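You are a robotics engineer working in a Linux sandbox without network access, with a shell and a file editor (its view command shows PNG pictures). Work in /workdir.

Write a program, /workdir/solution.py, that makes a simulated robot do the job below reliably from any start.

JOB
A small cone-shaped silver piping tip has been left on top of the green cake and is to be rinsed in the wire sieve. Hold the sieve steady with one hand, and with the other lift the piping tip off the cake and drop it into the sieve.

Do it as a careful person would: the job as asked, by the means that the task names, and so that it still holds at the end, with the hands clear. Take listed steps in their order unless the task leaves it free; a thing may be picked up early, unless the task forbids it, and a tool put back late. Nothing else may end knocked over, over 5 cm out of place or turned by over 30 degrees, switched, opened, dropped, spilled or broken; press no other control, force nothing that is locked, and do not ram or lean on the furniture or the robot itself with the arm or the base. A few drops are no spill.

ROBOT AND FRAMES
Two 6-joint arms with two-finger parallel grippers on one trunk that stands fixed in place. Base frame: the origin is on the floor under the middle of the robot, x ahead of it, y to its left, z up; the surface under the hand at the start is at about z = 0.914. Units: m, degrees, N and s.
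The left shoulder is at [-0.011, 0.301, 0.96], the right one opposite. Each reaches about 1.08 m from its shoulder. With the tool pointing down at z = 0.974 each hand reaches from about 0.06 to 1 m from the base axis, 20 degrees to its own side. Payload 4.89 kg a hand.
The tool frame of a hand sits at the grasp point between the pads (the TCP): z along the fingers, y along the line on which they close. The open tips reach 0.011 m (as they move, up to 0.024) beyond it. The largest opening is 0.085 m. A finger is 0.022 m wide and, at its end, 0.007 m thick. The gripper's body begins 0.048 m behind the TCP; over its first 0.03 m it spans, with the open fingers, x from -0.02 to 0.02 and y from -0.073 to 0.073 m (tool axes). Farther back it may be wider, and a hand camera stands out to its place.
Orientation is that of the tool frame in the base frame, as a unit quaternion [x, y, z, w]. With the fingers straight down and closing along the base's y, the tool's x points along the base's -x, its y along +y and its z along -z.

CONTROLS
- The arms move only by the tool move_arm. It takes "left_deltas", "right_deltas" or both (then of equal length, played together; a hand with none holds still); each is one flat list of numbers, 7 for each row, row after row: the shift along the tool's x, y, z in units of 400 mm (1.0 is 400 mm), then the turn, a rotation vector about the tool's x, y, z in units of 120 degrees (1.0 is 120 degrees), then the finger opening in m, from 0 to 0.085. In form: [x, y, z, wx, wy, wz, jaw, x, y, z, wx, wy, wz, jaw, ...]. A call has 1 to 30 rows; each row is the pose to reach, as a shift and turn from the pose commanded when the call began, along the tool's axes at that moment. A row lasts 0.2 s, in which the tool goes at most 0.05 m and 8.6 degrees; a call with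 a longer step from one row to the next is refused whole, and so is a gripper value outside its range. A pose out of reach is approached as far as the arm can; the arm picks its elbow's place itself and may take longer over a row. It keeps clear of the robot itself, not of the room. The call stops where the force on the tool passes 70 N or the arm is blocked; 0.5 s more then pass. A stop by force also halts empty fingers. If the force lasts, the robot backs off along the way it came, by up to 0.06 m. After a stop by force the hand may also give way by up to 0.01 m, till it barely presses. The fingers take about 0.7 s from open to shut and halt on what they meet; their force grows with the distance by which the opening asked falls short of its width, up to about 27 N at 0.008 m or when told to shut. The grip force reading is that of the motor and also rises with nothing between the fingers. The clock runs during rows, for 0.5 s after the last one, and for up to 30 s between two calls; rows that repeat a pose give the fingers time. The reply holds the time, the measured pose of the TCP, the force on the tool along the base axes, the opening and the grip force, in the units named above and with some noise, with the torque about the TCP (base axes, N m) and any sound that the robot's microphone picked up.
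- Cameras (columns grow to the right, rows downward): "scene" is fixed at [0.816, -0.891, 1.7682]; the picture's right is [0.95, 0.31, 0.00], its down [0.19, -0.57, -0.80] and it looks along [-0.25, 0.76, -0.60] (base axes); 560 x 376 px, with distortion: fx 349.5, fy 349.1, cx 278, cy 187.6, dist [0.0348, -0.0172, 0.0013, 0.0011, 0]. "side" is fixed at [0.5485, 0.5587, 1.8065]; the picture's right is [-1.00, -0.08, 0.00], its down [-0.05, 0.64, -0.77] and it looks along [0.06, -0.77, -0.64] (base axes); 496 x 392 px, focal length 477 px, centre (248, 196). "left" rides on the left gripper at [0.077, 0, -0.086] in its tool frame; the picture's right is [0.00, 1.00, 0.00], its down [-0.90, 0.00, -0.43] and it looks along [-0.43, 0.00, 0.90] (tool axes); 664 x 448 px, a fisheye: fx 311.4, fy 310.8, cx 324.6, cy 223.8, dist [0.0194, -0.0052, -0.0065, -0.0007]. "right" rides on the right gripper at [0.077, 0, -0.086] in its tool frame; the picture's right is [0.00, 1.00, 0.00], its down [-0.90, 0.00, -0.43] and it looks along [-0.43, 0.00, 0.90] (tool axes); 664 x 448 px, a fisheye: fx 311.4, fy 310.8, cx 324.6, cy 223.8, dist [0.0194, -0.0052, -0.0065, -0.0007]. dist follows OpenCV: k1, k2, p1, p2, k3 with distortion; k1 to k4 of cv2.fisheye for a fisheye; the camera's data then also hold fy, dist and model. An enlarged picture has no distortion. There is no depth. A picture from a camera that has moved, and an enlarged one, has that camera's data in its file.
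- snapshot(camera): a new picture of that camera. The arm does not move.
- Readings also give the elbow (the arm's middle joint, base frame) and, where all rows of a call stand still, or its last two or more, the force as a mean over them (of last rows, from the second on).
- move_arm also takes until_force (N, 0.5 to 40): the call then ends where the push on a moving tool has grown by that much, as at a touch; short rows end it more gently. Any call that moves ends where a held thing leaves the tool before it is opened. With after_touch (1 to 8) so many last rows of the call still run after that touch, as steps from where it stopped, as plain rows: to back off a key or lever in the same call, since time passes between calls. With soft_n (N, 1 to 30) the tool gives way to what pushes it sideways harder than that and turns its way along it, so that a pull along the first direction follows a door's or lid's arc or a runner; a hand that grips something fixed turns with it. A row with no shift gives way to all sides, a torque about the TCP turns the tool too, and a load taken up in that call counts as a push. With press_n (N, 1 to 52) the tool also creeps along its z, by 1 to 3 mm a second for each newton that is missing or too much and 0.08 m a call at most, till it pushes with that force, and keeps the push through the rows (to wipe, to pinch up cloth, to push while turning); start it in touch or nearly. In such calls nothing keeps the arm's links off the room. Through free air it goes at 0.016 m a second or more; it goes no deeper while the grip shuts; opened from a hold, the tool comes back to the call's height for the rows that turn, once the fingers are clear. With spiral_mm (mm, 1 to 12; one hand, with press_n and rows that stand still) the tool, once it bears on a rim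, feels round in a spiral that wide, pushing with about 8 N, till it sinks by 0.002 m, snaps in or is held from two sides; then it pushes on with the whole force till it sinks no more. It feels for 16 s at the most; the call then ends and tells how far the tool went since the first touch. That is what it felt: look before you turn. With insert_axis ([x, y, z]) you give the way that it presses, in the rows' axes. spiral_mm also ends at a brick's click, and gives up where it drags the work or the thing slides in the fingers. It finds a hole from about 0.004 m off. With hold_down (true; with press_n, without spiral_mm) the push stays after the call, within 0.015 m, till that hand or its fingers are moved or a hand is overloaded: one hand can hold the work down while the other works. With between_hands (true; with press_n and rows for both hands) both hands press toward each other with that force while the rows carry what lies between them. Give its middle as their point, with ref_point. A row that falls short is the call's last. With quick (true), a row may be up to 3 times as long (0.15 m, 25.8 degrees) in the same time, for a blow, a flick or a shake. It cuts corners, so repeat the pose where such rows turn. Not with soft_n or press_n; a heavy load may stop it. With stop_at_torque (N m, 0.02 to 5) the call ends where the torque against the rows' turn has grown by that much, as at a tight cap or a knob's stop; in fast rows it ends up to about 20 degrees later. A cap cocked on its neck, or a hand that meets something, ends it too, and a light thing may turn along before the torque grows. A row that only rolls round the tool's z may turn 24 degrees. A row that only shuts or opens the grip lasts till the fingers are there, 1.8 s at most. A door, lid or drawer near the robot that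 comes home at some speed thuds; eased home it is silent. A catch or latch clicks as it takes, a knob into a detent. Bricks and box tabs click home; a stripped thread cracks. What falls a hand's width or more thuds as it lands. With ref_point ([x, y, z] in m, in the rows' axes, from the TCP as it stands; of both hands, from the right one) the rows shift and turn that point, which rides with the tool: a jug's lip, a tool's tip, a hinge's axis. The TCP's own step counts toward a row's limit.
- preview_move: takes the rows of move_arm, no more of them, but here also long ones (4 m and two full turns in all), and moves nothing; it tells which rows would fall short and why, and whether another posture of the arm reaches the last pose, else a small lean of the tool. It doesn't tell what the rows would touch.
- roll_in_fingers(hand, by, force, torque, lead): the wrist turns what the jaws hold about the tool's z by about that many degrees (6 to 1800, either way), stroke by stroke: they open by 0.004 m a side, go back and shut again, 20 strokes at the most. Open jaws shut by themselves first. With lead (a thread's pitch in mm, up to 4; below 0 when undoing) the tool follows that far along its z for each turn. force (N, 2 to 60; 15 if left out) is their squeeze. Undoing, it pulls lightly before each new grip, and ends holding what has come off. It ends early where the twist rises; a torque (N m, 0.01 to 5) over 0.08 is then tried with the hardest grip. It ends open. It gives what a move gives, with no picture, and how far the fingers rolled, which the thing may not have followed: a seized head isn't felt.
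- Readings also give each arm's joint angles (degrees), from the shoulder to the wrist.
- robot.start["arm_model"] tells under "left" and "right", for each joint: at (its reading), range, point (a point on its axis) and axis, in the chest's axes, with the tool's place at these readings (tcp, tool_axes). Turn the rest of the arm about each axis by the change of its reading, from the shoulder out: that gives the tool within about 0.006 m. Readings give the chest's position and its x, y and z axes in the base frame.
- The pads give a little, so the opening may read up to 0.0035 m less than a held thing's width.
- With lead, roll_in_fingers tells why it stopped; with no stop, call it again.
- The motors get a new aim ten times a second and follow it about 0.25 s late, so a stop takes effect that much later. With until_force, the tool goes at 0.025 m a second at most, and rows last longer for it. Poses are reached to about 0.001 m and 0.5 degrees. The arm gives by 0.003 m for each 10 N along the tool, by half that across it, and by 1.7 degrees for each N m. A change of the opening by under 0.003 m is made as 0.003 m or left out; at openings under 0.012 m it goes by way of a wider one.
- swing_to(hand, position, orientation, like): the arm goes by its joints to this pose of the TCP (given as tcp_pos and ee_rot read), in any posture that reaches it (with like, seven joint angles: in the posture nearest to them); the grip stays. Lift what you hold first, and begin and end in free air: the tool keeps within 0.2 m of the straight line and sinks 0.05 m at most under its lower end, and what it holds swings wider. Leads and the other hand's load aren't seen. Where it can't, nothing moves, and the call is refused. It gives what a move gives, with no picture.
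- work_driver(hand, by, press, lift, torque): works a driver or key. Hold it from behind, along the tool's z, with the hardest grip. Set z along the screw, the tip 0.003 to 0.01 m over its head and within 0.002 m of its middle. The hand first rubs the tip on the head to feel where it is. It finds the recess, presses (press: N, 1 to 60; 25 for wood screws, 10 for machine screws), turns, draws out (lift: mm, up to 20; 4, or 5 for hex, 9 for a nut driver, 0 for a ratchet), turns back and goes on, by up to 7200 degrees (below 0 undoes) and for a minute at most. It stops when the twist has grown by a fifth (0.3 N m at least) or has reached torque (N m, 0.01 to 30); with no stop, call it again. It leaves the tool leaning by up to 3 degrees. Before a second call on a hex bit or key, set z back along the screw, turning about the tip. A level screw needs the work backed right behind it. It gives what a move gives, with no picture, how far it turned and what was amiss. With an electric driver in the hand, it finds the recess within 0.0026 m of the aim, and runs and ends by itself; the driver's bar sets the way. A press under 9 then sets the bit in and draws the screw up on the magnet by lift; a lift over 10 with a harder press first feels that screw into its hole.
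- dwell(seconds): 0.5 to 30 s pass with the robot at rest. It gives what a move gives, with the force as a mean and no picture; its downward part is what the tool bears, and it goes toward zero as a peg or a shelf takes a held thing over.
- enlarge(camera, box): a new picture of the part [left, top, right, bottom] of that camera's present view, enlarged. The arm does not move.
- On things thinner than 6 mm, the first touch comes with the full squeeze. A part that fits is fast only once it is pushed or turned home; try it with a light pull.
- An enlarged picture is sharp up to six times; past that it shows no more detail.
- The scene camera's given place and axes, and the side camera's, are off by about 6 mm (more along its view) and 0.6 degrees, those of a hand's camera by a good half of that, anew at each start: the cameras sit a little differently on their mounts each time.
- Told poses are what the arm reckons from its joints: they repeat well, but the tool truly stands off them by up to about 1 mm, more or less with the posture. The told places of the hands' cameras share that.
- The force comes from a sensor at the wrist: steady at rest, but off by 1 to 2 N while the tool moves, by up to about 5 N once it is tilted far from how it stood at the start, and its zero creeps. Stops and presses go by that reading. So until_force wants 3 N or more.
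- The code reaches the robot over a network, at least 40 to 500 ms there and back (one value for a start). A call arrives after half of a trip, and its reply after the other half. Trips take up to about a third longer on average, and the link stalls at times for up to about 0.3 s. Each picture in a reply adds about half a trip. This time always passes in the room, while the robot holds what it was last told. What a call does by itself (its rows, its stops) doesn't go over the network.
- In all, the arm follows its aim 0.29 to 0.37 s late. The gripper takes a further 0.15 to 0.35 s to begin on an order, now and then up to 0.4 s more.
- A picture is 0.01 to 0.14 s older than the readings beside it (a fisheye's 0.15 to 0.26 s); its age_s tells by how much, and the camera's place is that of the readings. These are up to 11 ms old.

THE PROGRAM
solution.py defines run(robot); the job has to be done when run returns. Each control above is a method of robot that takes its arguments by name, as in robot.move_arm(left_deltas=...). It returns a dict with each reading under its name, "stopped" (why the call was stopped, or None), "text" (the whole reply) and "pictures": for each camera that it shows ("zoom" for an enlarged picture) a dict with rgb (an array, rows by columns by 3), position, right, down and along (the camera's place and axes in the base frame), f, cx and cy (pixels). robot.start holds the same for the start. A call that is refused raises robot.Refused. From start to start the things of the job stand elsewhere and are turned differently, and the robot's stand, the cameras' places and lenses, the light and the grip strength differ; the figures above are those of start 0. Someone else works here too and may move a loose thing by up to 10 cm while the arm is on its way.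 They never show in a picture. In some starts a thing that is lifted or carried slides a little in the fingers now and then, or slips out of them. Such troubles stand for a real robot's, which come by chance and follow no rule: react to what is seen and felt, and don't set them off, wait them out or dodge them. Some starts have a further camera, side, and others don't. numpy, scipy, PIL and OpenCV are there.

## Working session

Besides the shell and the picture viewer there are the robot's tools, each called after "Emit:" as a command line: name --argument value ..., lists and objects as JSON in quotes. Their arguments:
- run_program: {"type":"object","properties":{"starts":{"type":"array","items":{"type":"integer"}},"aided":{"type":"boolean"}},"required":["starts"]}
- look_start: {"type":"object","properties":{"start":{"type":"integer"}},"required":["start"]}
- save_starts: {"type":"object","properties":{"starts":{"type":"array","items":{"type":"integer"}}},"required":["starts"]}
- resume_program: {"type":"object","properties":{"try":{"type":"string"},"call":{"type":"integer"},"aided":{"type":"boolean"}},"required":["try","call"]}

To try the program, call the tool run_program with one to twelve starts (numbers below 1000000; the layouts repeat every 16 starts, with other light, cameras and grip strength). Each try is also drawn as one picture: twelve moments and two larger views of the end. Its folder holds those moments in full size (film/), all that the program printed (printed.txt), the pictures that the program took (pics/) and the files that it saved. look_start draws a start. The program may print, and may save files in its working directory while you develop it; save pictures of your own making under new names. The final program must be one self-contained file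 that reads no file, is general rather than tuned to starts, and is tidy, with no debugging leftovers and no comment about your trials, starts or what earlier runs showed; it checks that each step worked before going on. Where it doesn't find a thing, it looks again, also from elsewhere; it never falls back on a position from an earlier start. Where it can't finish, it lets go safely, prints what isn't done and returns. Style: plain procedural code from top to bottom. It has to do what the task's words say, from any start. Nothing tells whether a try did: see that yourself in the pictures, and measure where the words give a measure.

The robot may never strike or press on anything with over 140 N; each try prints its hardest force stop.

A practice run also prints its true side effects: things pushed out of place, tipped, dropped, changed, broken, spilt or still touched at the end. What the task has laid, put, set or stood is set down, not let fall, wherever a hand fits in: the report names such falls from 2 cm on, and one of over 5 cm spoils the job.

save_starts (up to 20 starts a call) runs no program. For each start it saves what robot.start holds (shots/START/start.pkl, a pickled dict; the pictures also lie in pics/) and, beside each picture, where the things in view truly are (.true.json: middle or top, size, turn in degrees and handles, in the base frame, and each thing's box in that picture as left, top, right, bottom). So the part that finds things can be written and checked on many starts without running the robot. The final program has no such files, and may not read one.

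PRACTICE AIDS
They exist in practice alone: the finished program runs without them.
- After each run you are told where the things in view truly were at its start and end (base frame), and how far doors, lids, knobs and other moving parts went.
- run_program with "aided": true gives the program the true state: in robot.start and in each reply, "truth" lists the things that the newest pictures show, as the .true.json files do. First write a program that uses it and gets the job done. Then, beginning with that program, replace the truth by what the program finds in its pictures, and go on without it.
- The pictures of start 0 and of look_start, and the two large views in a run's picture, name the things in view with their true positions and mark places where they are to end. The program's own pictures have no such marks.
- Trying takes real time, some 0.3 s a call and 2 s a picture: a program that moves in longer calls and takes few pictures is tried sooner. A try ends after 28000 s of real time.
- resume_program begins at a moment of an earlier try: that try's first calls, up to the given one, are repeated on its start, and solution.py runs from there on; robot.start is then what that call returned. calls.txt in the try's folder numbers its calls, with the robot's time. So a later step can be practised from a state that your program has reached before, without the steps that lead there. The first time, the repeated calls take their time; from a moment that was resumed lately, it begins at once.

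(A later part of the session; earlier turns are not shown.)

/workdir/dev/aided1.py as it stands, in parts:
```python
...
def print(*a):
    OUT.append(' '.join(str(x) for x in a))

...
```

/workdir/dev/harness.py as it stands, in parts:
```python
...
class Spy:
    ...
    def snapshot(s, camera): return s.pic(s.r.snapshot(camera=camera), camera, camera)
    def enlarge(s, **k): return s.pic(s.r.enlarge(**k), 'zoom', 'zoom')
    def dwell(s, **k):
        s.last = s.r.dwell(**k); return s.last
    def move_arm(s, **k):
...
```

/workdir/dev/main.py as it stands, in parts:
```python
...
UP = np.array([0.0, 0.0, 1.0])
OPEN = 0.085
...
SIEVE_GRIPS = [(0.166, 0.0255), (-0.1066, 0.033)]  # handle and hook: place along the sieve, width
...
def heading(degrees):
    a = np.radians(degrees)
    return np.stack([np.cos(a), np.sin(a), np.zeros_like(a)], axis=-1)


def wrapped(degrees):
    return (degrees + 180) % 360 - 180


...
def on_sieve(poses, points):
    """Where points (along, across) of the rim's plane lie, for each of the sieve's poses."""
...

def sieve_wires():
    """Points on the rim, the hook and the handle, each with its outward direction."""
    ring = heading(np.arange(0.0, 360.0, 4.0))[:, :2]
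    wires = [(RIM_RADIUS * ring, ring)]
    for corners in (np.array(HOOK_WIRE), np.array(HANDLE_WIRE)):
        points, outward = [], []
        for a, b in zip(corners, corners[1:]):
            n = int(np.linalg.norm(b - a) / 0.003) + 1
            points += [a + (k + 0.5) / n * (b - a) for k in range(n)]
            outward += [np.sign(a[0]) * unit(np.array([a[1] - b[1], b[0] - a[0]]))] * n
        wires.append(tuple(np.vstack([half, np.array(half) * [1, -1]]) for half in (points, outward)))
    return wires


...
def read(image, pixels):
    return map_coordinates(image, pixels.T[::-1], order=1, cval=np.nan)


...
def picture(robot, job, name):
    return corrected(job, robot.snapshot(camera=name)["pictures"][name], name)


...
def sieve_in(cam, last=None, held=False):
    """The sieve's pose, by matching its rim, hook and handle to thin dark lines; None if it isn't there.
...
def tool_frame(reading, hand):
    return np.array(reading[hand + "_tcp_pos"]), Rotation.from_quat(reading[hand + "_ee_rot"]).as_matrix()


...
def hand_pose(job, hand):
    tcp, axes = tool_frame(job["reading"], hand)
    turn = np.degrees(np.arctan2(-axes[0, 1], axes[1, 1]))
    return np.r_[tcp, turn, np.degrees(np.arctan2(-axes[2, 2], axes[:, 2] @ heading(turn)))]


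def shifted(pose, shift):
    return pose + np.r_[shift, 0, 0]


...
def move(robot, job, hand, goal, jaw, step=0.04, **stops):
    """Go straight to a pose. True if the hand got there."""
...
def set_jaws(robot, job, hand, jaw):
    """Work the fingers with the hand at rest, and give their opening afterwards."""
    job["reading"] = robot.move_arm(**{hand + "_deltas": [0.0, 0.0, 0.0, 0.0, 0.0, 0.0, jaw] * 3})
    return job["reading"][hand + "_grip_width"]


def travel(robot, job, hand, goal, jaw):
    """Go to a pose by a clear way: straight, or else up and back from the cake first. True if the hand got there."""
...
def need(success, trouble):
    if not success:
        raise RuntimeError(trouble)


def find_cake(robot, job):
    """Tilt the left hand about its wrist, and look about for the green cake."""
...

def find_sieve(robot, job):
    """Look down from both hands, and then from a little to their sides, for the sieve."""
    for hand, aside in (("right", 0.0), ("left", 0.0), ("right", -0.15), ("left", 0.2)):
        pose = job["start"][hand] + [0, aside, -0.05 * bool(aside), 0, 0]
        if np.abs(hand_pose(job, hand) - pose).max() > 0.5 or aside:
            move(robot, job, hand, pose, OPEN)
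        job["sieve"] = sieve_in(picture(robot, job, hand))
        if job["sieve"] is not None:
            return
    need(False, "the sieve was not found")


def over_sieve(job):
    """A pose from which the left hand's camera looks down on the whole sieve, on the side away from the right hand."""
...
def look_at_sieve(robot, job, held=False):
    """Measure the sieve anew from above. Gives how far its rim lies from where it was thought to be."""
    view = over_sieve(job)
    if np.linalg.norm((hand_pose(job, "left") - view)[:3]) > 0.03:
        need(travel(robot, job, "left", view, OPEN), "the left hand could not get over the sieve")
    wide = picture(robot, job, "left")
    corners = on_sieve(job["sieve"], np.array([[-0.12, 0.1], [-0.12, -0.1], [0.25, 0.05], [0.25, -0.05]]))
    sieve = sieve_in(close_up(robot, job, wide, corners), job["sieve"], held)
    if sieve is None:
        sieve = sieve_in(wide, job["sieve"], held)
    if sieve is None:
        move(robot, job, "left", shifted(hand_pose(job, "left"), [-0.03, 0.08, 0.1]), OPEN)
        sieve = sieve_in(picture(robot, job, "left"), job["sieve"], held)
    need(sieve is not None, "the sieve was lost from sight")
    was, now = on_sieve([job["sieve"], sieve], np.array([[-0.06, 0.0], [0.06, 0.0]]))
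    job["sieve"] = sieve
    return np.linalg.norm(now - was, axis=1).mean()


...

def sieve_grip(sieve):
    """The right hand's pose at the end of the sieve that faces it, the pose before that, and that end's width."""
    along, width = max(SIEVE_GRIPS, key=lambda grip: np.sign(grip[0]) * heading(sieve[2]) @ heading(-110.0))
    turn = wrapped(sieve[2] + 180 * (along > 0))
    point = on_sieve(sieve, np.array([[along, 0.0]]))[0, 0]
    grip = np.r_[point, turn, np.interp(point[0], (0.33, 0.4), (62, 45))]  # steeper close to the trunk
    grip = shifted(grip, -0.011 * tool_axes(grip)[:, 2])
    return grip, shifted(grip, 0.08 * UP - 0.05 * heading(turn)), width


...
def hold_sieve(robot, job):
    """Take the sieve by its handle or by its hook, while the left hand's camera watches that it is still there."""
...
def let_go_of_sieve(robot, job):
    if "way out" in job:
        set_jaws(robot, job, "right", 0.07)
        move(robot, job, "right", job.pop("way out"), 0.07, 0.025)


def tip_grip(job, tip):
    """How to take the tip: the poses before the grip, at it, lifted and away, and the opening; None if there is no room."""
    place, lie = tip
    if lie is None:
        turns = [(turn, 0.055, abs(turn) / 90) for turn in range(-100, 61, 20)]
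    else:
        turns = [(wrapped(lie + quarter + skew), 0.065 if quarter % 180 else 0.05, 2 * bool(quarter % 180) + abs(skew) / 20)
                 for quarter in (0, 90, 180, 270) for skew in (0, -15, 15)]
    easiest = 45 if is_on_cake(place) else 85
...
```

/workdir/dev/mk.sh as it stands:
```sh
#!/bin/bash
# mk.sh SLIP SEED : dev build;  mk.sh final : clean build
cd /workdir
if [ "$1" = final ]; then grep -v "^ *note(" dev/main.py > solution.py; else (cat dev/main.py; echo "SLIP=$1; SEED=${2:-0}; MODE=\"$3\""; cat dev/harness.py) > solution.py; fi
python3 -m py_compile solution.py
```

```bash
cd /workdir && python3 - <<'EOF'
import glob,re,numpy as np
for d in sorted(glob.glob('runs/*_start*')):
    try: L=open(d+'/out.txt').read().split('\n')
    except: continue
    last=None; prev=''
    for l in L:
        if re.match(r'^\d+\.?\d* r ',l): prev2=prev; prev=l
        m=re.search(r'eve\[([^\]]*)\]y(-?[\d.]+)t(\d+)',l)
        if m:
            p=np.array([float(v) for v in m.group(1).split(',')])
            if last is not None and np.linalg.norm(p-last)>0.02: print(d, last, p, m.group(2), m.group(3), '|', prev[:100])
            last=p
EOF
ls runs | sed 's/_start.*//' | uniq -c; ls -la runs/024_start101
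```

```text
runs/008_start5 [ 0.469 -0.136  0.96 ] [ 0.501 -0.03   0.953] 91.0 15 | 17.7 r hold_sieve [0.4659, -0.3129, 1.0118] w0.0705 
runs/015_start37 [ 0.469 -0.136  0.96 ] [ 0.474 -0.029  0.953] 89.0 14 | 17.5 r close_in_on_sieve [0.4676, -0.3441, 1.0632] w0.0705 
runs/022_start53 [ 0.469 -0.136  0.96 ] [ 0.446 -0.061  0.96 ] 91.0 0 | 23.9 r close_in_on_sieve [0.4652, -0.326, 1.0356] w0.0701 
runs/024_start101 [ 0.469 -0.136  0.96 ] [ 0.387 -0.079  0.953] 89.0 15 | 23.3 r close_in_on_sieve [0.4687, -0.3274, 1.0357] w0.0698 
      1 002
      2 003
     12 004
      1 005
      4 006
     12 007
      8 008
      8 009
      1 010
      4 011
      4 012
      4 013
     12 014
     12 015
     12 016
      6 017
      6 020
      3 021
      8 022
     12 023
      1 024
total 20552
drwxr-xr-x   4 agent agent     4096 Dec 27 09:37 .
drwxr-xr-x 135 agent agent     4096 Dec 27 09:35 ..
-rw-r--r--   1 agent agent     1290 Jan  1  1970 calls.txt
drwxr-xr-x   2 agent agent     4096 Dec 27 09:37 film
-rw-r--r--   1 agent agent  1276614 Jan  1  1970 film.png
-rw-r--r--   1 agent agent 19680305 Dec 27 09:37 log.pkl
-rw-r--r--   1 agent agent     7250 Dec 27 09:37 out.txt
drwxr-xr-x   2 agent agent     4096 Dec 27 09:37 pics
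-rw-r--r--   1 agent agent       40 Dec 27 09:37 printed.txt
-rw-r--r--   1 agent agent    49164 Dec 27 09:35 solution.py
```

Emit:
run_program --starts '[5,21,37,53]' --aided true

```text
start 5: the program ran to its end; ended at 134 s after 66 calls; force stops 0; side effects: sieve was pushed out of place; picture: runs/025_start5/film.png
truly, at the start (base frame, m): sieve middle [0.469, -0.136, 0.96], turned 89.0 degrees; large star piping tip middle [0.815, 0.08, 1.218], turned 19.0 degrees
truly, at the end (base frame, m): sieve middle [0.427, -0.169, 0.953], turned 92.0 degrees; large star piping tip middle [0.427, -0.223, 0.932], turned 5.0 degrees; blue icing smoother middle [0.635, -0.459, 0.915], turned -87.0 degrees; small gold pearl middle [0.655, -0.264, 0.922], turned -90.0 degrees; small gold pearl middle [0.66, -0.272, 0.922], turned -90.0 degrees; small gold pearl middle [0.658, -0.252, 0.922], turned -90.0 degrees; small gold pearl middle [0.662, -0.259, 0.922], turned -90.0 degrees; small gold pearl middle [0.668, -0.269, 0.922], turned -90.0 degrees; small gold pearl middle [0.671, -0.261, 0.922], turned -90.0 degrees; small gold pearl middle [0.677, -0.27, 0.922], turned -90.0 degrees; small gold pearl middle [0.666, -0.243, 0.922], turned -90.0 degrees; white pearl dish middle [0.665, -0.24, 0.924], turned -90.0 degrees; small gold pearl middle [0.675, -0.253, 0.922], turned -90.0 degrees; small gold pearl middle [0.679, -0.26, 0.922], turned -90.0 degrees; small gold pearl middle [0.684, -0.267, 0.922], turned -90.0 degrees; small gold pearl middle [0.676, -0.24, 0.922], turned -90.0 degrees
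truly, parts that move: turntable platter turns from 0 (shut) to 360 (open) degrees: 0 at the start, 0 to 0 on the way, -0 at the end
Done: the piping tip lies in the sieve.

start 21: the program ran to its end; ended at 112 s after 55 calls; force stops 0; side effects: none; picture: runs/025_start21/film.png
truly, at the start (base frame, m): sieve middle [0.469, -0.136, 0.96], turned 89.0 degrees; large star piping tip middle [0.815, 0.08, 1.218], turned 19.0 degrees
truly, at the end (base frame, m): sieve middle [0.471, -0.136, 0.96], turned 89.0 degrees; large star piping tip middle [0.491, -0.191, 0.926], turned -167.0 degrees; blue icing smoother middle [0.635, -0.459, 0.915], turned -87.0 degrees; small gold pearl middle [0.655, -0.264, 0.922], turned -90.0 degrees; small gold pearl middle [0.66, -0.272, 0.922], turned -90.0 degrees; small gold pearl middle [0.658, -0.252, 0.922], turned -90.0 degrees; small gold pearl middle [0.662, -0.259, 0.922], turned -90.0 degrees; small gold pearl middle [0.668, -0.269, 0.922], turned -90.0 degrees; small gold pearl middle [0.671, -0.261, 0.922], turned -90.0 degrees; small gold pearl middle [0.677, -0.27, 0.922], turned -90.0 degrees; small gold pearl middle [0.666, -0.243, 0.922], turned -90.0 degrees; white pearl dish middle [0.665, -0.24, 0.924], turned -90.0 degrees; small gold pearl middle [0.675, -0.253, 0.922], turned -90.0 degrees; small gold pearl middle [0.679, -0.26, 0.922], turned -90.0 degrees; small gold pearl middle [0.684, -0.267, 0.922], turned -90.0 degrees; small gold pearl middle [0.676, -0.24, 0.922], turned -90.0 degrees
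truly, parts that move: turntable platter turns from 0 (shut) to 360 (open) degrees: 0 at the start, 0 to 0 on the way, -0 at the end
Done: the piping tip lies in the sieve.

start 37: the program ran to its end; ended at 45 s after 23 calls; force stops 0; side effects: none; picture: runs/025_start37/film.png
truly, at the start (base frame, m): sieve middle [0.469, -0.136, 0.96], turned 89.0 degrees; large star piping tip middle [0.815, 0.08, 1.218], turned 19.0 degrees
truly, at the end (base frame, m): sieve middle [0.473, -0.12, 0.953], turned 82.0 degrees; large star piping tip middle [0.815, 0.08, 1.218], turned 19.0 degrees; blue icing smoother middle [0.635, -0.459, 0.915], turned -87.0 degrees; small gold pearl middle [0.655, -0.264, 0.922], turned -90.0 degrees; small gold pearl middle [0.66, -0.272, 0.922], turned -90.0 degrees; small gold pearl middle [0.658, -0.252, 0.922], turned -90.0 degrees; small gold pearl middle [0.662, -0.259, 0.922], turned -90.0 degrees; small gold pearl middle [0.668, -0.269, 0.922], turned -90.0 degrees; small gold pearl middle [0.671, -0.261, 0.922], turned -90.0 degrees; small gold pearl middle [0.666, -0.252, 0.922], turned -90.0 degrees; small gold pearl middle [0.677, -0.27, 0.922], turned -90.0 degrees; small gold pearl middle [0.666, -0.243, 0.922], turned -90.0 degrees; white pearl dish middle [0.665, -0.24, 0.924], turned -90.0 degrees; small gold pearl middle [0.675, -0.253, 0.922], turned -90.0 degrees; small gold pearl middle [0.679, -0.26, 0.922], turned -90.0 degrees; small gold pearl middle [0.684, -0.267, 0.922], turned -90.0 degrees
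Not done: the piping tip is not known to be in the sieve, because the sieve was lost from sight.

start 53: the program ran to its end; ended at 114 s after 69 calls; force stops 0; side effects: sieve was pushed out of place; picture: runs/025_start53/film.png
truly, at the start (base frame, m): sieve middle [0.469, -0.136, 0.96], turned 89.0 degrees; large star piping tip middle [0.815, 0.08, 1.218], turned 19.0 degrees
truly, at the end (base frame, m): sieve middle [0.513, -0.172, 0.953], turned 87.0 degrees; large star piping tip middle [0.518, -0.227, 0.931], turned -17.0 degrees; blue icing smoother middle [0.635, -0.459, 0.915], turned -87.0 degrees; small gold pearl middle [0.66, -0.272, 0.922], turned -90.0 degrees; small gold pearl middle [0.655, -0.264, 0.922], turned -90.0 degrees; small gold pearl middle [0.668, -0.269, 0.922], turned -90.0 degrees; small gold pearl middle [0.658, -0.252, 0.922], turned -90.0 degrees; small gold pearl middle [0.677, -0.27, 0.922], turned -90.0 degrees; small gold pearl middle [0.679, -0.26, 0.922], turned -90.0 degrees; small gold pearl middle [0.684, -0.267, 0.922], turned -90.0 degrees; white pearl dish middle [0.665, -0.24, 0.924], turned -90.0 degrees; small gold pearl middle [0.676, -0.24, 0.922], turned -90.0 degrees; large gold pearl middle [0.752, -0.351, 0.925], turned -90.0 degrees; pink icing comb middle [0.63, 0.0, 0.915], turned -90.0 degrees; large gold pearl middle [0.763, -0.343, 0.925], turned -90.0 degrees; large gold pearl middle [0.761, -0.327, 0.925], turned -90.0 degrees
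truly, parts that move: turntable platter turns from 0 (shut) to 360 (open) degrees: 0 at the start, 0 to 0 on the way, 0 at the end
Done: the piping tip lies in the sieve.
```

```bash
cd /workdir && cat > dev/moved.py <<'EOF'
import glob,re,sys,numpy as np
for d in sorted(glob.glob(f'/workdir/runs/{sys.argv[1]}*_start*')):
    try: L=open(d+'/out.txt').read().split('\n')
    except: continue
    last=None; prev=''
    for l in L:
        if re.match(r'^\d+\.?\d* r ',l): prev=l
        m=re.search(r'eve\[([^\]]*)\]y(-?[\d.]+)t(\d+)',l)
        if m:
            p=np.array([float(v) for v in m.group(1).split(',')])
            if last is not None and np.linalg.norm(p-last)>0.005: print(d[14:], last, p, m.group(2), m.group(3), '|', prev[:140])
            last=p
EOF
python3 dev/moved.py 025
```

```text
025_start37 [ 0.469 -0.136  0.96 ] [ 0.463 -0.134  0.963] 93.0 6 | 34.9 r hold_sieve [0.4666, -0.311, 1.0106] w0.0331 
025_start5 [ 0.469 -0.136  0.96 ] [ 0.427 -0.169  0.953] 93.0 15 | 21.0 r close_in_on_sieve [0.4662, -0.3456, 1.0637] w0.0699 
025_start53 [ 0.469 -0.136  0.96 ] [ 0.512 -0.176  0.956] 87.0 11 | 22.6 r close_in_on_sieve [0.4652, -0.3254, 1.0359] w0.0703 
```

```bash
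cd /workdir && cat > solution.py <<'EOF'
def run(robot):
    last=None; out=[]
    for k in range(60):
        o=robot.dwell(seconds=1.0)
        s=robot.snapshot(camera='right')
        t=[t for t in s['truth'] if t['name']=='sieve'][0]
        now=(t['centre'],t['yaw'],t['tilt'])
        if now!=last: print(o['t'],now,[l for l in o['text'].split('\n') if 'sound' in l or 'hear' in l])
        last=now
EOF
```

```text
(no output)
```

Emit:
run_program --starts '[5,53,101]' --aided true

```text
start 5: the program ran to its end; ended at 154 s after 120 calls; force stops 0; side effects: none; picture: runs/026_start5/film.png
truly, at the start (base frame, m): sieve middle [0.469, -0.136, 0.96], turned 89.0 degrees; large star piping tip middle [0.815, 0.08, 1.218], turned 19.0 degrees
truly, at the end (base frame, m): sieve middle [0.469, -0.136, 0.96], turned 89.0 degrees; large star piping tip middle [0.815, 0.08, 1.218], turned 19.0 degrees
1.7 ([0.469, -0.136, 0.96], 89.0, 0) []

start 53: the program ran to its end; ended at 107 s after 120 calls; force stops 0; side effects: none; picture: runs/026_start53/film.png
truly, at the start (base frame, m): sieve middle [0.469, -0.136, 0.96], turned 89.0 degrees; large star piping tip middle [0.815, 0.08, 1.218], turned 19.0 degrees
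truly, at the end (base frame, m): sieve middle [0.469, -0.136, 0.96], turned 89.0 degrees; large star piping tip middle [0.815, 0.08, 1.218], turned 19.0 degrees
1.6 ([0.469, -0.136, 0.96], 89.0, 0) []

start 101: the program ran to its end; ended at 112 s after 120 calls; force stops 0; side effects: none; picture: runs/026_start101/film.png
truly, at the start (base frame, m): sieve middle [0.469, -0.136, 0.96], turned 90.0 degrees; large star piping tip middle [0.815, 0.08, 1.218], turned 19.0 degrees
truly, at the end (base frame, m): sieve middle [0.469, -0.136, 0.96], turned 90.0 degrees; large star piping tip middle [0.815, 0.08, 1.218], turned 19.0 degrees
1.6 ([0.469, -0.136, 0.96], 90.0, 0) []
```

```bash
cd /workdir && sed -n '/34.9 r/,$p' runs/025_start37/out.txt | cut -c1-200; grep -n "\['" runs/025_start*/out.txt runs/024_start*/out.txt | cut -c1-250
```

```text
34.9 r hold_sieve [0.4666, -0.311, 1.0106] w0.0331 
  pic 10 left:run/hold_sieve/look_at_sieve eve[0.463, -0.134, 0.963]y93.0t6 tip[0.815, 0.08, 1.218]y19.0t0
  pic 11 zoom:run/hold_sieve/look_at_sieve eve[0.463, -0.134, 0.963]y93.0t6 tip[0.815, 0.08, 1.218]y19.0t0
  sieve [0.4705 -0.196 89.5 6.3] 0.1774
  sieve [0.4745 -0.198 89.5 6.3] 0.1624
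39.5 l look_at_sieve [0.4428, -0.0593, 1.2773] w0.0853 
  pic 12 left:run/hold_sieve/look_at_sieve eve[0.464, -0.134, 0.963]y93.0t7 tip[0.815, 0.08, 1.218]y19.0t0
  sieve [0.4755 -0.1985 89.5 6.3] 0.1695
42.9 r let_go_of_sieve [0.4667, -0.311, 1.0107] w0.0705 
44.9 r let_go_of_sieve [0.464, -0.362, 1.0918] w0.0705 
```

```bash
cd /workdir && (grep -v "^ *note(" dev/main.py; cat <<'EOF'

def run(robot):
    t=[t for t in robot.start['truth'] if t['name']=='sieve'][0]
    job={'reading':robot.start,'mount':{},'sieve':np.r_[(np.array(t['centre'])-0.062*heading(t['yaw']))[:2],t['yaw'],6.3],'cake':np.array([.835,.103,0])}
    last=[None]
    def log(tag,n=3):
        for k in range(n):
            s=robot.snapshot(camera='left')
            t=[t for t in s['truth'] if t['name']=='sieve'][0]
            now=(t['centre'],t['yaw'],t['tilt'])
            o=job['reading']
            if now!=last[0]: print(tag,s.get('t'),o['t'],now,o['right_tcp_pos'],o['right_ft_force'],o['right_grip_width'],[l for l in o['text'].split('\n') if not l.startswith(('left_', 'right_', 't:', 'chest', 'left joints', 'right joints'))][:2])
            last[0]=now
    log('start')
    travel(robot,job,'left',over_sieve(job),OPEN); log('left over')
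    grip,ready,_=sieve_grip(job['sieve'])
    travel(robot,job,'right',ready,0.07); log('ready',10)
    for share in np.arange(0.95,-0.01,-0.05):
        goal=grip+share*(ready-grip)
        tcp,axes=tool_frame(job['reading'],'right')
        job['reading']=robot.move_arm(right_deltas=[float(v) for v in (*(axes.T@(goal[:3]-tcp)/0.4),0,0,0,0.07)])
        log(f'share {share:.2f}')
        if abs(last[0][0][1]-t['centre'][1])+abs(last[0][0][0]-t['centre'][0])>0.01:
            log('after',15); return
    log('there',20)
    set_jaws(robot,job,'right',0.0); log('shut',20)
    print('end', job['reading']['t'])
EOF
) > solution.py
```

```text
(no output)
```

Emit:
run_program --starts '[5,37,53,101]' --aided true

```text
start 5: the program ran to its end; ended at 109 s after 139 calls; force stops 0; side effects: sieve is still touched; picture: runs/027_start5/film.png
truly, at the start (base frame, m): sieve middle [0.469, -0.136, 0.96], turned 89.0 degrees; large star piping tip middle [0.815, 0.08, 1.218], turned 19.0 degrees
truly, at the end (base frame, m): sieve middle [0.469, -0.136, 0.96], turned 89.0 degrees; large star piping tip middle [0.815, 0.08, 1.218], turned 19.0 degrees; small gold pearl middle [0.658, -0.252, 0.922], turned -90.0 degrees; small gold pearl middle [0.662, -0.259, 0.922], turned -90.0 degrees; small gold pearl middle [0.668, -0.269, 0.922], turned -90.0 degrees; small gold pearl middle [0.666, -0.252, 0.922], turned -90.0 degrees; small gold pearl middle [0.671, -0.261, 0.922], turned -90.0 degrees; small gold pearl middle [0.666, -0.243, 0.922], turned -90.0 degrees; white pearl dish middle [0.665, -0.24, 0.924], turned -90.0 degrees; small gold pearl middle [0.677, -0.27, 0.922], turned -90.0 degrees; small gold pearl middle [0.675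, -0.253, 0.922], turned -90.0 degrees; small gold pearl middle [0.679, -0.26, 0.922], turned -90.0 degrees; small gold pearl middle [0.676, -0.24, 0.922], turned -90.0 degrees; small gold pearl middle [0.684, -0.267, 0.922], turned -90.0 degrees; small gold pearl middle [0.681, -0.247, 0.922], turned -90.0 degrees; blue icing smoother middle [0.635, -0.459, 0.915], turned -87.0 degrees
truly, parts that move: turntable platter turns from 0 (shut) to 360 (open) degrees: 0 at the start, 0 to 0 on the way, 0 at the end
start None 0.0 ([0.469, -0.136, 0.96], 89.0, 0) [0.3363, -0.194, 1.3949] [0.0, 0.0, 0.0] 0.0853 []
end 96.3

start 37: the program ran to its end; ended at 64 s after 139 calls; force stops 0; side effects: sieve is still touched; picture: runs/027_start37/film.png
truly, at the start (base frame, m): sieve middle [0.469, -0.136, 0.96], turned 89.0 degrees; large star piping tip middle [0.815, 0.08, 1.218], turned 19.0 degrees
truly, at the end (base frame, m): sieve middle [0.469, -0.136, 0.96], turned 89.0 degrees; large star piping tip middle [0.815, 0.08, 1.218], turned 19.0 degrees; small gold pearl middle [0.658, -0.252, 0.922], turned -90.0 degrees; small gold pearl middle [0.662, -0.259, 0.922], turned -90.0 degrees; small gold pearl middle [0.668, -0.269, 0.922], turned -90.0 degrees; small gold pearl middle [0.666, -0.252, 0.922], turned -90.0 degrees; small gold pearl middle [0.671, -0.261, 0.922], turned -90.0 degrees; small gold pearl middle [0.666, -0.243, 0.922], turned -90.0 degrees; white pearl dish middle [0.665, -0.24, 0.924], turned -90.0 degrees; small gold pearl middle [0.677, -0.27, 0.922], turned -90.0 degrees; small gold pearl middle [0.675, -0.253, 0.922], turned -90.0 degrees; small gold pearl middle [0.679, -0.26, 0.922], turned -90.0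 degrees; small gold pearl middle [0.676, -0.24, 0.922], turned -90.0 degrees; small gold pearl middle [0.684, -0.267, 0.922], turned -90.0 degrees; small gold pearl middle [0.681, -0.247, 0.922], turned -90.0 degrees; blue icing smoother middle [0.635, -0.459, 0.915], turned -87.0 degrees
truly, parts that move: turntable platter turns from 0 (shut) to 360 (open) degrees: 0 at the start, 0 to 0 on the way, 0 at the end
start None 0.0 ([0.469, -0.136, 0.96], 89.0, 0) [0.3065, -0.2376, 1.416] [0.0, 0.0, 0.0] 0.0853 []
end 57.8

start 53: the program ran to its end; ended at 49 s after 139 calls; force stops 0; side effects: sieve is still touched; picture: runs/027_start53/film.png
truly, at the start (base frame, m): sieve middle [0.469, -0.136, 0.96], turned 89.0 degrees; large star piping tip middle [0.815, 0.08, 1.218], turned 19.0 degrees
truly, at the end (base frame, m): sieve middle [0.469, -0.136, 0.96], turned 89.0 degrees; large star piping tip middle [0.815, 0.08, 1.218], turned 19.0 degrees; small gold pearl middle [0.658, -0.252, 0.922], turned -90.0 degrees; small gold pearl middle [0.662, -0.259, 0.922], turned -90.0 degrees; small gold pearl middle [0.668, -0.269, 0.922], turned -90.0 degrees; small gold pearl middle [0.666, -0.252, 0.922], turned -90.0 degrees; small gold pearl middle [0.671, -0.261, 0.922], turned -90.0 degrees; small gold pearl middle [0.666, -0.243, 0.922], turned -90.0 degrees; white pearl dish middle [0.665, -0.24, 0.924], turned -90.0 degrees; small gold pearl middle [0.677, -0.27, 0.922], turned -90.0 degrees; small gold pearl middle [0.675, -0.253, 0.922], turned -90.0 degrees; small gold pearl middle [0.679, -0.26, 0.922], turned -90.0 degrees; small gold pearl middle [0.676, -0.24, 0.922], turned -90.0 degrees; small gold pearl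 middle [0.684, -0.267, 0.922], turned -90.0 degrees; small gold pearl middle [0.681, -0.247, 0.922], turned -90.0 degrees; blue icing smoother middle [0.635, -0.459, 0.915], turned -87.0 degrees
truly, parts that move: turntable platter turns from 0 (shut) to 360 (open) degrees: 0 at the start, 0 to 0 on the way, 0 at the end
start None 0.0 ([0.469, -0.136, 0.96], 89.0, 0) [0.3365, -0.1932, 1.3951] [0.0, 0.0, 0.0] 0.0852 []
end 45.6

start 101: the program ran to its end; ended at 31 s after 73 calls; force stops 0; side effects: none; picture: runs/027_start101/film.png
truly, at the start (base frame, m): sieve middle [0.469, -0.136, 0.96], turned 90.0 degrees; large star piping tip middle [0.815, 0.08, 1.218], turned 19.0 degrees
truly, at the end (base frame, m): sieve middle [0.499, -0.077, 0.953], turned 89.0 degrees; large star piping tip middle [0.815, 0.08, 1.218], turned 19.0 degrees; small gold pearl middle [0.656, -0.264, 0.922], turned -90.0 degrees; small gold pearl middle [0.66, -0.271, 0.922], turned -90.0 degrees; small gold pearl middle [0.658, -0.252, 0.922], turned -90.0 degrees; small gold pearl middle [0.662, -0.259, 0.922], turned -90.0 degrees; blue icing smoother middle [0.635, -0.459, 0.915], turned -87.0 degrees; small gold pearl middle [0.668, -0.269, 0.922], turned -90.0 degrees; small gold pearl middle [0.666, -0.251, 0.922], turned -90.0 degrees; small gold pearl middle [0.671, -0.261, 0.922], turned -90.0 degrees; small gold pearl middle [0.677, -0.27, 0.922], turned -90.0 degrees; small gold pearl middle [0.666, -0.243, 0.922], turned -90.0 degrees; white pearl dish middle [0.665, -0.24, 0.924], turned -90.0 degrees; small gold pearl middle [0.675, -0.253, 0.922], turned -90.0 degrees; small gold pearl middle [0.679, -0.26, 0.922], turned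 -90.0 degrees; small gold pearl middle [0.684, -0.267, 0.922], turned -90.0 degrees
truly, parts that move: turntable platter turns from 0 (shut) to 360 (open) degrees: 0 at the start, 0 to 0 on the way, 0 at the end
start None 0.0 ([0.469, -0.136, 0.96], 90.0, 0) [0.3214, -0.2178, 1.3948] [0.0, 0.0, 0.0] 0.0853 []
share 0.50 None 27.0 ([0.5, -0.087, 0.959], 90.0, 3) [0.4692, -0.3365, 1.0521] [2.0, -1.2, 1.0] 0.0706 []
share 0.50 None 27.0 ([0.502, -0.085, 0.958], 90.0, 6) [0.4692, -0.3365, 1.0521] [2.0, -1.2, 1.0] 0.0706 []
share 0.50 None 27.0 ([0.5, -0.078, 0.953], 89.0, 14) [0.4692, -0.3365, 1.0521] [2.0, -1.2, 1.0] 0.0706 []
after None 27.0 ([0.499, -0.077, 0.953], 89.0, 15) [0.4692, -0.3365, 1.0521] [2.0, -1.2, 1.0] 0.0706 []
```

```bash
cd /workdir && python3 - <<'EOF'
import glob,re,numpy as np,collections
seen=collections.defaultdict(list)
for d in sorted(glob.glob('runs/*_start*')):
    try: L=open(d+'/out.txt').read().split('\n')
    except: continue
    st=int(d.split('start')[-1])
    last=None; prev=''; ev=None
    for l in L:
        if re.match(r'^\d+\.?\d* l ',l): prev=l
        if 'FORCED' in l or ('pick_tip' in l and 'w0.02' in l): break
        m=re.search(r'tip\[([^\]]*)\]y(-?[\d.]+)t(\d+)',l)
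        if m:
            p=np.array([float(v) for v in m.group(1).split(',')])
            if last is not None and np.linalg.norm(p-last)>0.005 and ev is None: ev=(d[5:], np.round(p-last,3), m.group(2), m.group(3), prev[:70])
            last=p
    seen[st].append(ev is not None)
    if ev: print(st%16,*ev)
print({k:v for k,v in sorted(seen.items()) if any(v)})
print(sorted(seen))
EOF
```

```text
2 006_start2 [ 0.017 -0.05   0.   ] 124.0 0 26.5 l <genexpr> [0.7803, 0.1734, 1.28] w0.0852 
9 007_start9 [ 0.001 -0.074  0.   ] 47.0 0 35.1 l <genexpr> [0.8276, 0.2041, 1.2792] w0.0851 
1 008_start1 [0.057 0.026 0.   ] -1.0 0 53.8 l <genexpr> [0.8007, 0.1117, 1.2788] w0.0851 
15 008_start15 [ 0.021 -0.084  0.   ] -128.0 0 55.1 l <genexpr> [0.4541, 0.1876, 1.1758] w0.0851 
2 008_start2 [ 0.013 -0.073  0.   ] 120.0 0 26.4 l <genexpr> [0.7796, 0.1736, 1.2789] w0.0852 
4 008_start4 [ 0.065 -0.042  0.   ] -106.0 0 47.3 l <genexpr> [0.426, -0.2364, 1.1751] w0.0848 
12 009_start12 [-0.001 -0.055  0.   ] 48.0 0 47.4 l <genexpr> [0.7869, 0.1406, 1.2779] w0.0852 
9 009_start9 [ 0.01  -0.096  0.   ] 55.0 0 77.9 l <genexpr> [0.5387, -0.1364, 1.1791] w0.0851 
0 013_start0 [ 0.083 -0.032  0.   ] 36.0 0 65.9 l pick_tip [0.7838, 0.0834, 1.2577] w0.0551 
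13 013_start13 [ 0.057 -0.03   0.   ] 6.0 0 56.0 l <genexpr> [0.7584, 0.1504, 1.278] w0.0853 
6 014_start22 [ 0.022 -0.062  0.   ] 82.0 0 49.9 l <genexpr> [0.7757, 0.179, 1.2791] w0.0852 
0 015_start32 [ 0.096 -0.009  0.   ] 43.0 0 46.8 l pick_tip [0.7834, 0.0834, 1.2586] w0.0552 
1 015_start33 [ 0.052 -0.008  0.   ] -8.0 0 46.7 l pick_tip [0.8195, 0.1093, 1.2578] w0.0551 
14 016_start46 [-0.002 -0.079  0.   ] 139.0 0 39.4 l <genexpr> [0.7863, 0.1656, 1.2796] w0.0851 
15 017_start31 [0.066 0.016 0.   ] -97.0 0 60.9 l pick_tip [0.8275, 0.1699, 1.2573] w0.0551 
7 022_start55 [0.091 0.026 0.   ] -90.0 0 40.7 l <genexpr> [0.7693, 0.1509, 1.2785] w0.0852 
8 022_start56 [-0.022 -0.062  0.   ] 133.0 0 54.6 l pick_tip [0.7968, 0.1728, 1.2571] w0.0553 
{0: [False, False, False, False, False, True], 1: [False, False, True], 2: [False, True, True], 4: [False, False, True, False], 9: [False, True, True, False, False, False], 12: [False, True], 13: [False, False, True], 15: [False, False, True], 22: [True], 31: [False, True, False, False], 32: [True, False], 33: [True, False], 46: [True], 55: [True], 56: [True]}
[0, 1, 2, 3, 4, 5, 6, 7, 8, 9, 10, 11, 12, 13, 14, 15, 16, 17, 18, 19, 20, 21, 22, 23, 24, 25, 26, 27, 28, 29, 30, 31, 32, 33, 34, 35, 36, 37, 38, 39, 40, 41, 42, 43, 44, 45, 46, 47, 48, 49, 50, 51, 52, 53, 54, 55, 56, 57, 58, 59, 101]
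```

```bash
cd /workdir && cat > dev/pop.py <<'EOF'

def run(robot):
    def true(o): return [t for t in o['truth'] if t['name']=='sieve'][0]
    def pose(t): return np.r_[(np.array(t['centre'])-0.062*heading(t['yaw']))[:2],t['yaw'],6.3+t['tilt']]
    t=true(robot.start)
    job={'reading':robot.start,'mount':{},'sieve':pose(t),'cake':np.array([.835,.103,0])}
    travel(robot,job,'left',over_sieve(job),OPEN)
    def popped(tag):
        nonlocal t
        n=true(robot.snapshot(camera='left'))
        if np.linalg.norm(np.array(n['centre'])-t['centre'])>0.004:
            o=job['reading']
            print('POP',tag,o['t'],n['centre'],n['yaw'],n['tilt'],o['right_tcp_pos'],o['stopped'],[l for l in o['text'].split('\n') if not l.startswith(('left_', 'right_', 't:', 'chest', 'left joints', 'right joints'))][:2])
            return True
    for cycle in range(CYCLES):
        grip,ready,_=sieve_grip(job['sieve'])
        grip=grip+DELTA; ready=ready+DELTA
        travel(robot,job,'right',ready,0.07)
        p=popped(f'cycle {cycle} ready')
        for share in (0.65,0.3,0.0):
            if p: break
            move(robot,job,'right',grip+share*(ready-grip),0.07,0.01,until_force=6)
            p=popped(f'cycle {cycle} share {share}')
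            if p: break
            robot.dwell(seconds=3.0)
            p=popped(f'cycle {cycle} dwell {share}')
        move(robot,job,'right',ready,0.07,0.025)
        if p or popped(f'cycle {cycle} back'):
            robot.dwell(seconds=2.0); t=true(robot.snapshot(camera='left')); job['sieve']=pose(t)
    robot.enlarge(camera='left',box=[300,0,340,20])
EOF
(grep -v "^ *note(" dev/main.py; echo "CYCLES=5; DELTA=np.zeros(5)"; cat dev/pop.py) > solution.py
```

```text
(no output)
```

Emit:
run_program --starts '[5,21,37,53,69,85]' --aided true

```text
start 5: the program ran to its end; ended at 144 s after 77 calls; force stops 0; side effects: none; picture: runs/028_start5/film.png
truly, at the start (base frame, m): sieve middle [0.469, -0.136, 0.96], turned 89.0 degrees; large star piping tip middle [0.815, 0.08, 1.218], turned 19.0 degrees
truly, at the end (base frame, m): sieve middle [0.408, -0.031, 0.953], turned 93.0 degrees; large star piping tip middle [0.815, 0.08, 1.218], turned 19.0 degrees; pink icing comb middle [0.63, 0.0, 0.915], turned -90.0 degrees; small gold pearl middle [0.655, -0.264, 0.922], turned -90.0 degrees; small gold pearl middle [0.658, -0.252, 0.922], turned -90.0 degrees; small gold pearl middle [0.66, -0.272, 0.922], turned -90.0 degrees; small gold pearl middle [0.662, -0.259, 0.922], turned -90.0 degrees; small gold pearl middle [0.666, -0.243, 0.922], turned -90.0 degrees; small gold pearl middle [0.666, -0.252, 0.922], turned -90.0 degrees; white pearl dish middle [0.665, -0.24, 0.924], turned -90.0 degrees; small gold pearl middle [0.668, -0.269, 0.922], turned -90.0 degrees; small gold pearl middle [0.671, -0.261, 0.922], turned -90.0 degrees; small gold pearl middle [0.675, -0.253, 0.922], turned -90.0 degrees; small gold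 pearl middle [0.676, -0.24, 0.922], turned -90.0 degrees; small gold pearl middle [0.677, -0.27, 0.922], turned -90.0 degrees; small gold pearl middle [0.679, -0.26, 0.922], turned -90.0 degrees
truly, parts that move: turntable platter turns from 0 (shut) to 360 (open) degrees: 0 at the start, 0 to 0 on the way, 0 at the end
POP cycle 0 share 0.3 19.2 [0.408, -0.031, 0.953] 93.0 15 [0.4656, -0.3264, 1.0353] None []

start 21: the program ran to its end; ended at 150 s after 82 calls; force stops 0; side effects: none; picture: runs/028_start21/film.png
truly, at the start (base frame, m): sieve middle [0.469, -0.136, 0.96], turned 89.0 degrees; large star piping tip middle [0.815, 0.08, 1.218], turned 19.0 degrees
truly, at the end (base frame, m): sieve middle [0.469, -0.136, 0.96], turned 89.0 degrees; large star piping tip middle [0.815, 0.08, 1.218], turned 19.0 degrees; blue icing smoother middle [0.635, -0.459, 0.915], turned -87.0 degrees; small gold pearl middle [0.655, -0.264, 0.922], turned -90.0 degrees; small gold pearl middle [0.66, -0.272, 0.922], turned -90.0 degrees; small gold pearl middle [0.658, -0.252, 0.922], turned -90.0 degrees; small gold pearl middle [0.662, -0.259, 0.922], turned -90.0 degrees; small gold pearl middle [0.668, -0.269, 0.922], turned -90.0 degrees; small gold pearl middle [0.671, -0.261, 0.922], turned -90.0 degrees; small gold pearl middle [0.677, -0.27, 0.922], turned -90.0 degrees; small gold pearl middle [0.666, -0.243, 0.922], turned -90.0 degrees; white pearl dish middle [0.665, -0.24, 0.924], turned -90.0 degrees; small gold pearl middle [0.675, -0.253, 0.922], turned -90.0 degrees; small gold pearl middle [0.679, -0.26, 0.922], turned -90.0 degrees; small gold pearl middle [0.684, -0.267, 0.922], turned -90.0 degrees; small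 gold pearl middle [0.676, -0.24, 0.922], turned -90.0 degrees
truly, parts that move: turntable platter turns from 0 (shut) to 360 (open) degrees: 0 at the start, 0 to 0 on the way, 0 at the end

start 37: the program ran to its end; ended at 128 s after 82 calls; force stops 0; side effects: none; picture: runs/028_start37/film.png
truly, at the start (base frame, m): sieve middle [0.469, -0.136, 0.96], turned 89.0 degrees; large star piping tip middle [0.815, 0.08, 1.218], turned 19.0 degrees
truly, at the end (base frame, m): sieve middle [0.469, -0.136, 0.96], turned 89.0 degrees; large star piping tip middle [0.815, 0.08, 1.218], turned 19.0 degrees; blue icing smoother middle [0.635, -0.459, 0.915], turned -87.0 degrees; small gold pearl middle [0.655, -0.264, 0.922], turned -90.0 degrees; small gold pearl middle [0.66, -0.272, 0.922], turned -90.0 degrees; small gold pearl middle [0.658, -0.252, 0.922], turned -90.0 degrees; small gold pearl middle [0.662, -0.259, 0.922], turned -90.0 degrees; small gold pearl middle [0.668, -0.269, 0.922], turned -90.0 degrees; small gold pearl middle [0.671, -0.261, 0.922], turned -90.0 degrees; small gold pearl middle [0.677, -0.27, 0.922], turned -90.0 degrees; small gold pearl middle [0.666, -0.243, 0.922], turned -90.0 degrees; white pearl dish middle [0.665, -0.24, 0.924], turned -90.0 degrees; small gold pearl middle [0.675, -0.253, 0.922], turned -90.0 degrees; small gold pearl middle [0.679, -0.26, 0.922], turned -90.0 degrees; small gold pearl middle [0.684, -0.267, 0.922], turned -90.0 degrees; small gold pearl middle [0.676, -0.24, 0.922], turned -90.0 degrees
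truly, parts that move: turntable platter turns from 0 (shut) to 360 (open) degrees: 0 at the start, 0 to 0 on the way, 0 at the end

start 53: the program ran to its end; ended at 114 s after 77 calls; force stops 0; side effects: none; picture: runs/028_start53/film.png
truly, at the start (base frame, m): sieve middle [0.469, -0.136, 0.96], turned 89.0 degrees; large star piping tip middle [0.815, 0.08, 1.218], turned 19.0 degrees
truly, at the end (base frame, m): sieve middle [0.477, -0.027, 0.953], turned 90.0 degrees; large star piping tip middle [0.815, 0.08, 1.218], turned 19.0 degrees; small gold pearl middle [0.655, -0.264, 0.922], turned -90.0 degrees; small gold pearl middle [0.658, -0.252, 0.922], turned -90.0 degrees; small gold pearl middle [0.66, -0.272, 0.922], turned -90.0 degrees; small gold pearl middle [0.662, -0.259, 0.922], turned -90.0 degrees; small gold pearl middle [0.666, -0.243, 0.922], turned -90.0 degrees; small gold pearl middle [0.666, -0.252, 0.922], turned -90.0 degrees; white pearl dish middle [0.665, -0.24, 0.924], turned -90.0 degrees; small gold pearl middle [0.668, -0.269, 0.922], turned -90.0 degrees; small gold pearl middle [0.671, -0.261, 0.922], turned -90.0 degrees; small gold pearl middle [0.675, -0.253, 0.922], turned -90.0 degrees; small gold pearl middle [0.676, -0.24, 0.922], turned -90.0 degrees; small gold pearl middle [0.677, -0.27, 0.922], turned -90.0 degrees; small gold pearl middle [0.679, -0.26, 0.922], turned -90.0 degrees; small gold pearl middle [0.681, -0.247, 0.922], turned -90.0 degrees
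truly, parts that move: turntable platter turns from 0 (shut) to 360 (open) degrees: 0 at the start, 0 to 0 on the way, 0 at the end
POP cycle 0 share 0.3 16.4 [0.477, -0.027, 0.953] 90.0 15 [0.4652, -0.3273, 1.0349] None []

start 69: the program ran to its end; ended at 121 s after 73 calls; force stops 0; side effects: none; picture: runs/028_start69/film.png
truly, at the start (base frame, m): sieve middle [0.469, -0.136, 0.96], turned 90.0 degrees; large star piping tip middle [0.815, 0.08, 1.218], turned 19.0 degrees
truly, at the end (base frame, m): sieve middle [0.5, -0.069, 0.953], turned 90.0 degrees; large star piping tip middle [0.815, 0.08, 1.218], turned 19.0 degrees; small gold pearl middle [0.656, -0.264, 0.922], turned -90.0 degrees; small gold pearl middle [0.66, -0.271, 0.922], turned -90.0 degrees; small gold pearl middle [0.658, -0.252, 0.922], turned -90.0 degrees; small gold pearl middle [0.662, -0.259, 0.922], turned -90.0 degrees; small gold pearl middle [0.668, -0.269, 0.922], turned -90.0 degrees; small gold pearl middle [0.666, -0.251, 0.922], turned -90.0 degrees; small gold pearl middle [0.666, -0.243, 0.922], turned -90.0 degrees; small gold pearl middle [0.671, -0.261, 0.922], turned -90.0 degrees; white pearl dish middle [0.665, -0.24, 0.924], turned -90.0 degrees; small gold pearl middle [0.677, -0.27, 0.922], turned -90.0 degrees; small gold pearl middle [0.675, -0.253, 0.922], turned -90.0 degrees; small gold pearl middle [0.679, -0.26, 0.922], turned -90.0 degrees; small gold pearl middle [0.676, -0.24, 0.922], turned -90.0 degrees; small gold pearl middle [0.684, -0.267, 0.922], turned -90.0 degrees
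truly, parts that move: turntable platter turns from 0 (shut) to 360 (open) degrees: 0 at the start, 0 to 0 on the way, 0 at the end
POP cycle 0 share 0.65 10.7 [0.501, -0.069, 0.953] 90.0 16 [0.4692, -0.3436, 1.0638] None []

start 85: the program ran to its end; ended at 120 s after 82 calls; force stops 0; side effects: none; picture: runs/028_start85/film.png
truly, at the start (base frame, m): sieve middle [0.469, -0.136, 0.96], turned 89.0 degrees; large star piping tip middle [0.815, 0.08, 1.218], turned 19.0 degrees
truly, at the end (base frame, m): sieve middle [0.469, -0.136, 0.96], turned 89.0 degrees; large star piping tip middle [0.815, 0.08, 1.218], turned 19.0 degrees; blue icing smoother middle [0.635, -0.459, 0.915], turned -87.0 degrees; small gold pearl middle [0.655, -0.264, 0.922], turned -90.0 degrees; small gold pearl middle [0.66, -0.272, 0.922], turned -90.0 degrees; small gold pearl middle [0.658, -0.252, 0.922], turned -90.0 degrees; small gold pearl middle [0.662, -0.259, 0.922], turned -90.0 degrees; small gold pearl middle [0.668, -0.269, 0.922], turned -90.0 degrees; small gold pearl middle [0.671, -0.261, 0.922], turned -90.0 degrees; small gold pearl middle [0.677, -0.27, 0.922], turned -90.0 degrees; small gold pearl middle [0.666, -0.243, 0.922], turned -90.0 degrees; white pearl dish middle [0.665, -0.24, 0.924], turned -90.0 degrees; small gold pearl middle [0.675, -0.253, 0.922], turned -90.0 degrees; small gold pearl middle [0.679, -0.26, 0.922], turned -90.0 degrees; small gold pearl middle [0.684, -0.267, 0.922], turned -90.0 degrees; small gold pearl middle [0.676, -0.24, 0.922], turned -90.0 degrees
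truly, parts that move: turntable platter turns from 0 (shut) to 360 (open) degrees: 0 at the start, 0 to 0 on the way, 0 at the end
```

```bash
cd /workdir && python3 - <<'EOF'
p='dev/main.py'
s=open(p).read()
def rep(old,new):
    global s
    assert s.count(old)==1,old
    s=s.replace(old,new)
rep('''    if sieve is None:
        move(robot, job, "left", shifted(hand_pose(job, "left"), [-0.03, 0.08, 0.1]), OPEN)
        sieve = sieve_in(picture(robot, job, "left"), job["sieve"], held)
    need(sieve is not None, "the sieve was lost from sight")
    was, now = on_sieve([job["sieve"], sieve], np.array([[-0.06, 0.0], [0.06, 0.0]]))
    job["sieve"] = sieve
    return np.linalg.norm(now - was, axis=1).mean()
''','''    if sieve is None and held:
        return np.inf
    if sieve is None:
        move(robot, job, "left", shifted(hand_pose(job, "left"), [-0.03, 0.08, 0.1]), OPEN)
        sieve = sieve_in(picture(robot, job, "left"), job["sieve"])
    need(sieve is not None, "the sieve was lost from sight")
    was, job["sieve"] = job["sieve"], sieve
    return sieve_shift(was, sieve)
''')
rep('''def sieve_wires():''','''def sieve_shift(was, now):
    """How far the rim has moved from one of the sieve's poses to another."""
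    before, after = on_sieve([was, now], np.array([[-0.06, 0.0], [0.06, 0.0]]))
    return np.linalg.norm(after - before, axis=1).mean()


def sieve_wires():''')
rep('''def sieve_grip(sieve):
    """The right hand's pose at the end of the sieve that faces it, the pose before that, and that end's width."""
    along, width = max(SIEVE_GRIPS, key=lambda grip: np.sign(grip[0]) * heading(sieve[2]) @ heading(-110.0))
    turn = wrapped(sieve[2] + 180 * (along > 0))
    point = on_sieve(sieve, np.array([[along, 0.0]]))[0, 0]
    grip = np.r_[point, turn, np.interp(point[0], (0.33, 0.4), (62, 45))]  # steeper close to the trunk
''','''def sieve_grip(sieve, pitch=None):
    """The right hand's pose at the end of the sieve that faces it, the pose before that, and that end's width."""
    along, width = max(SIEVE_GRIPS, key=lambda grip: np.sign(grip[0]) * heading(sieve[2]) @ heading(-110.0))
    turn = wrapped(sieve[2] + 180 * (along > 0))
    point = on_sieve(sieve, np.array([[along, 0.0]]))[0, 0]
    grip = np.r_[point, turn, pitch or np.interp(point[0], (0.33, 0.4), (62, 45))]  # steeper close to the trunk
''')
rep('''def tip_grip(job, tip):''','''def put_sieve_back(robot, job, home):
    """Slide the held sieve to where it stood at first, leaning as it did then, and take hold of it afresh."""
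    move(robot, job, "left", shifted(hand_pose(job, "left"), 0.06 * UP), OPEN)
    hand = hand_pose(job, "right")
    righting = (home[3] - job["sieve"][3]) * heading(hand[3]) @ heading(job["sieve"][2])
    move(robot, job, "right", sieve_grip(home, hand[4] + righting)[0], 0.0, 0.01, until_force=10)
    job["way out"] = shifted(hand_pose(job, "right"), 0.08 * UP - 0.05 * heading(hand[3]))
    let_go_of_sieve(robot, job)
    job["sieve"] = home
    look_at_sieve(robot, job)
    hold_sieve(robot, job)


def tip_grip(job, tip):''')
rep('''        find_sieve(robot, job)
        find_cake(robot, job)
        hold_sieve(robot, job)
''','''        find_sieve(robot, job)
        home = job["sieve"]
        find_cake(robot, job)
        hold_sieve(robot, job)
        if sieve_shift(home, job["sieve"]) > 0.03:
            put_sieve_back(robot, job, home)
''')
open(p,'w').write(s)
EOF
dev/mk.sh None
```

```text
(no output)
```

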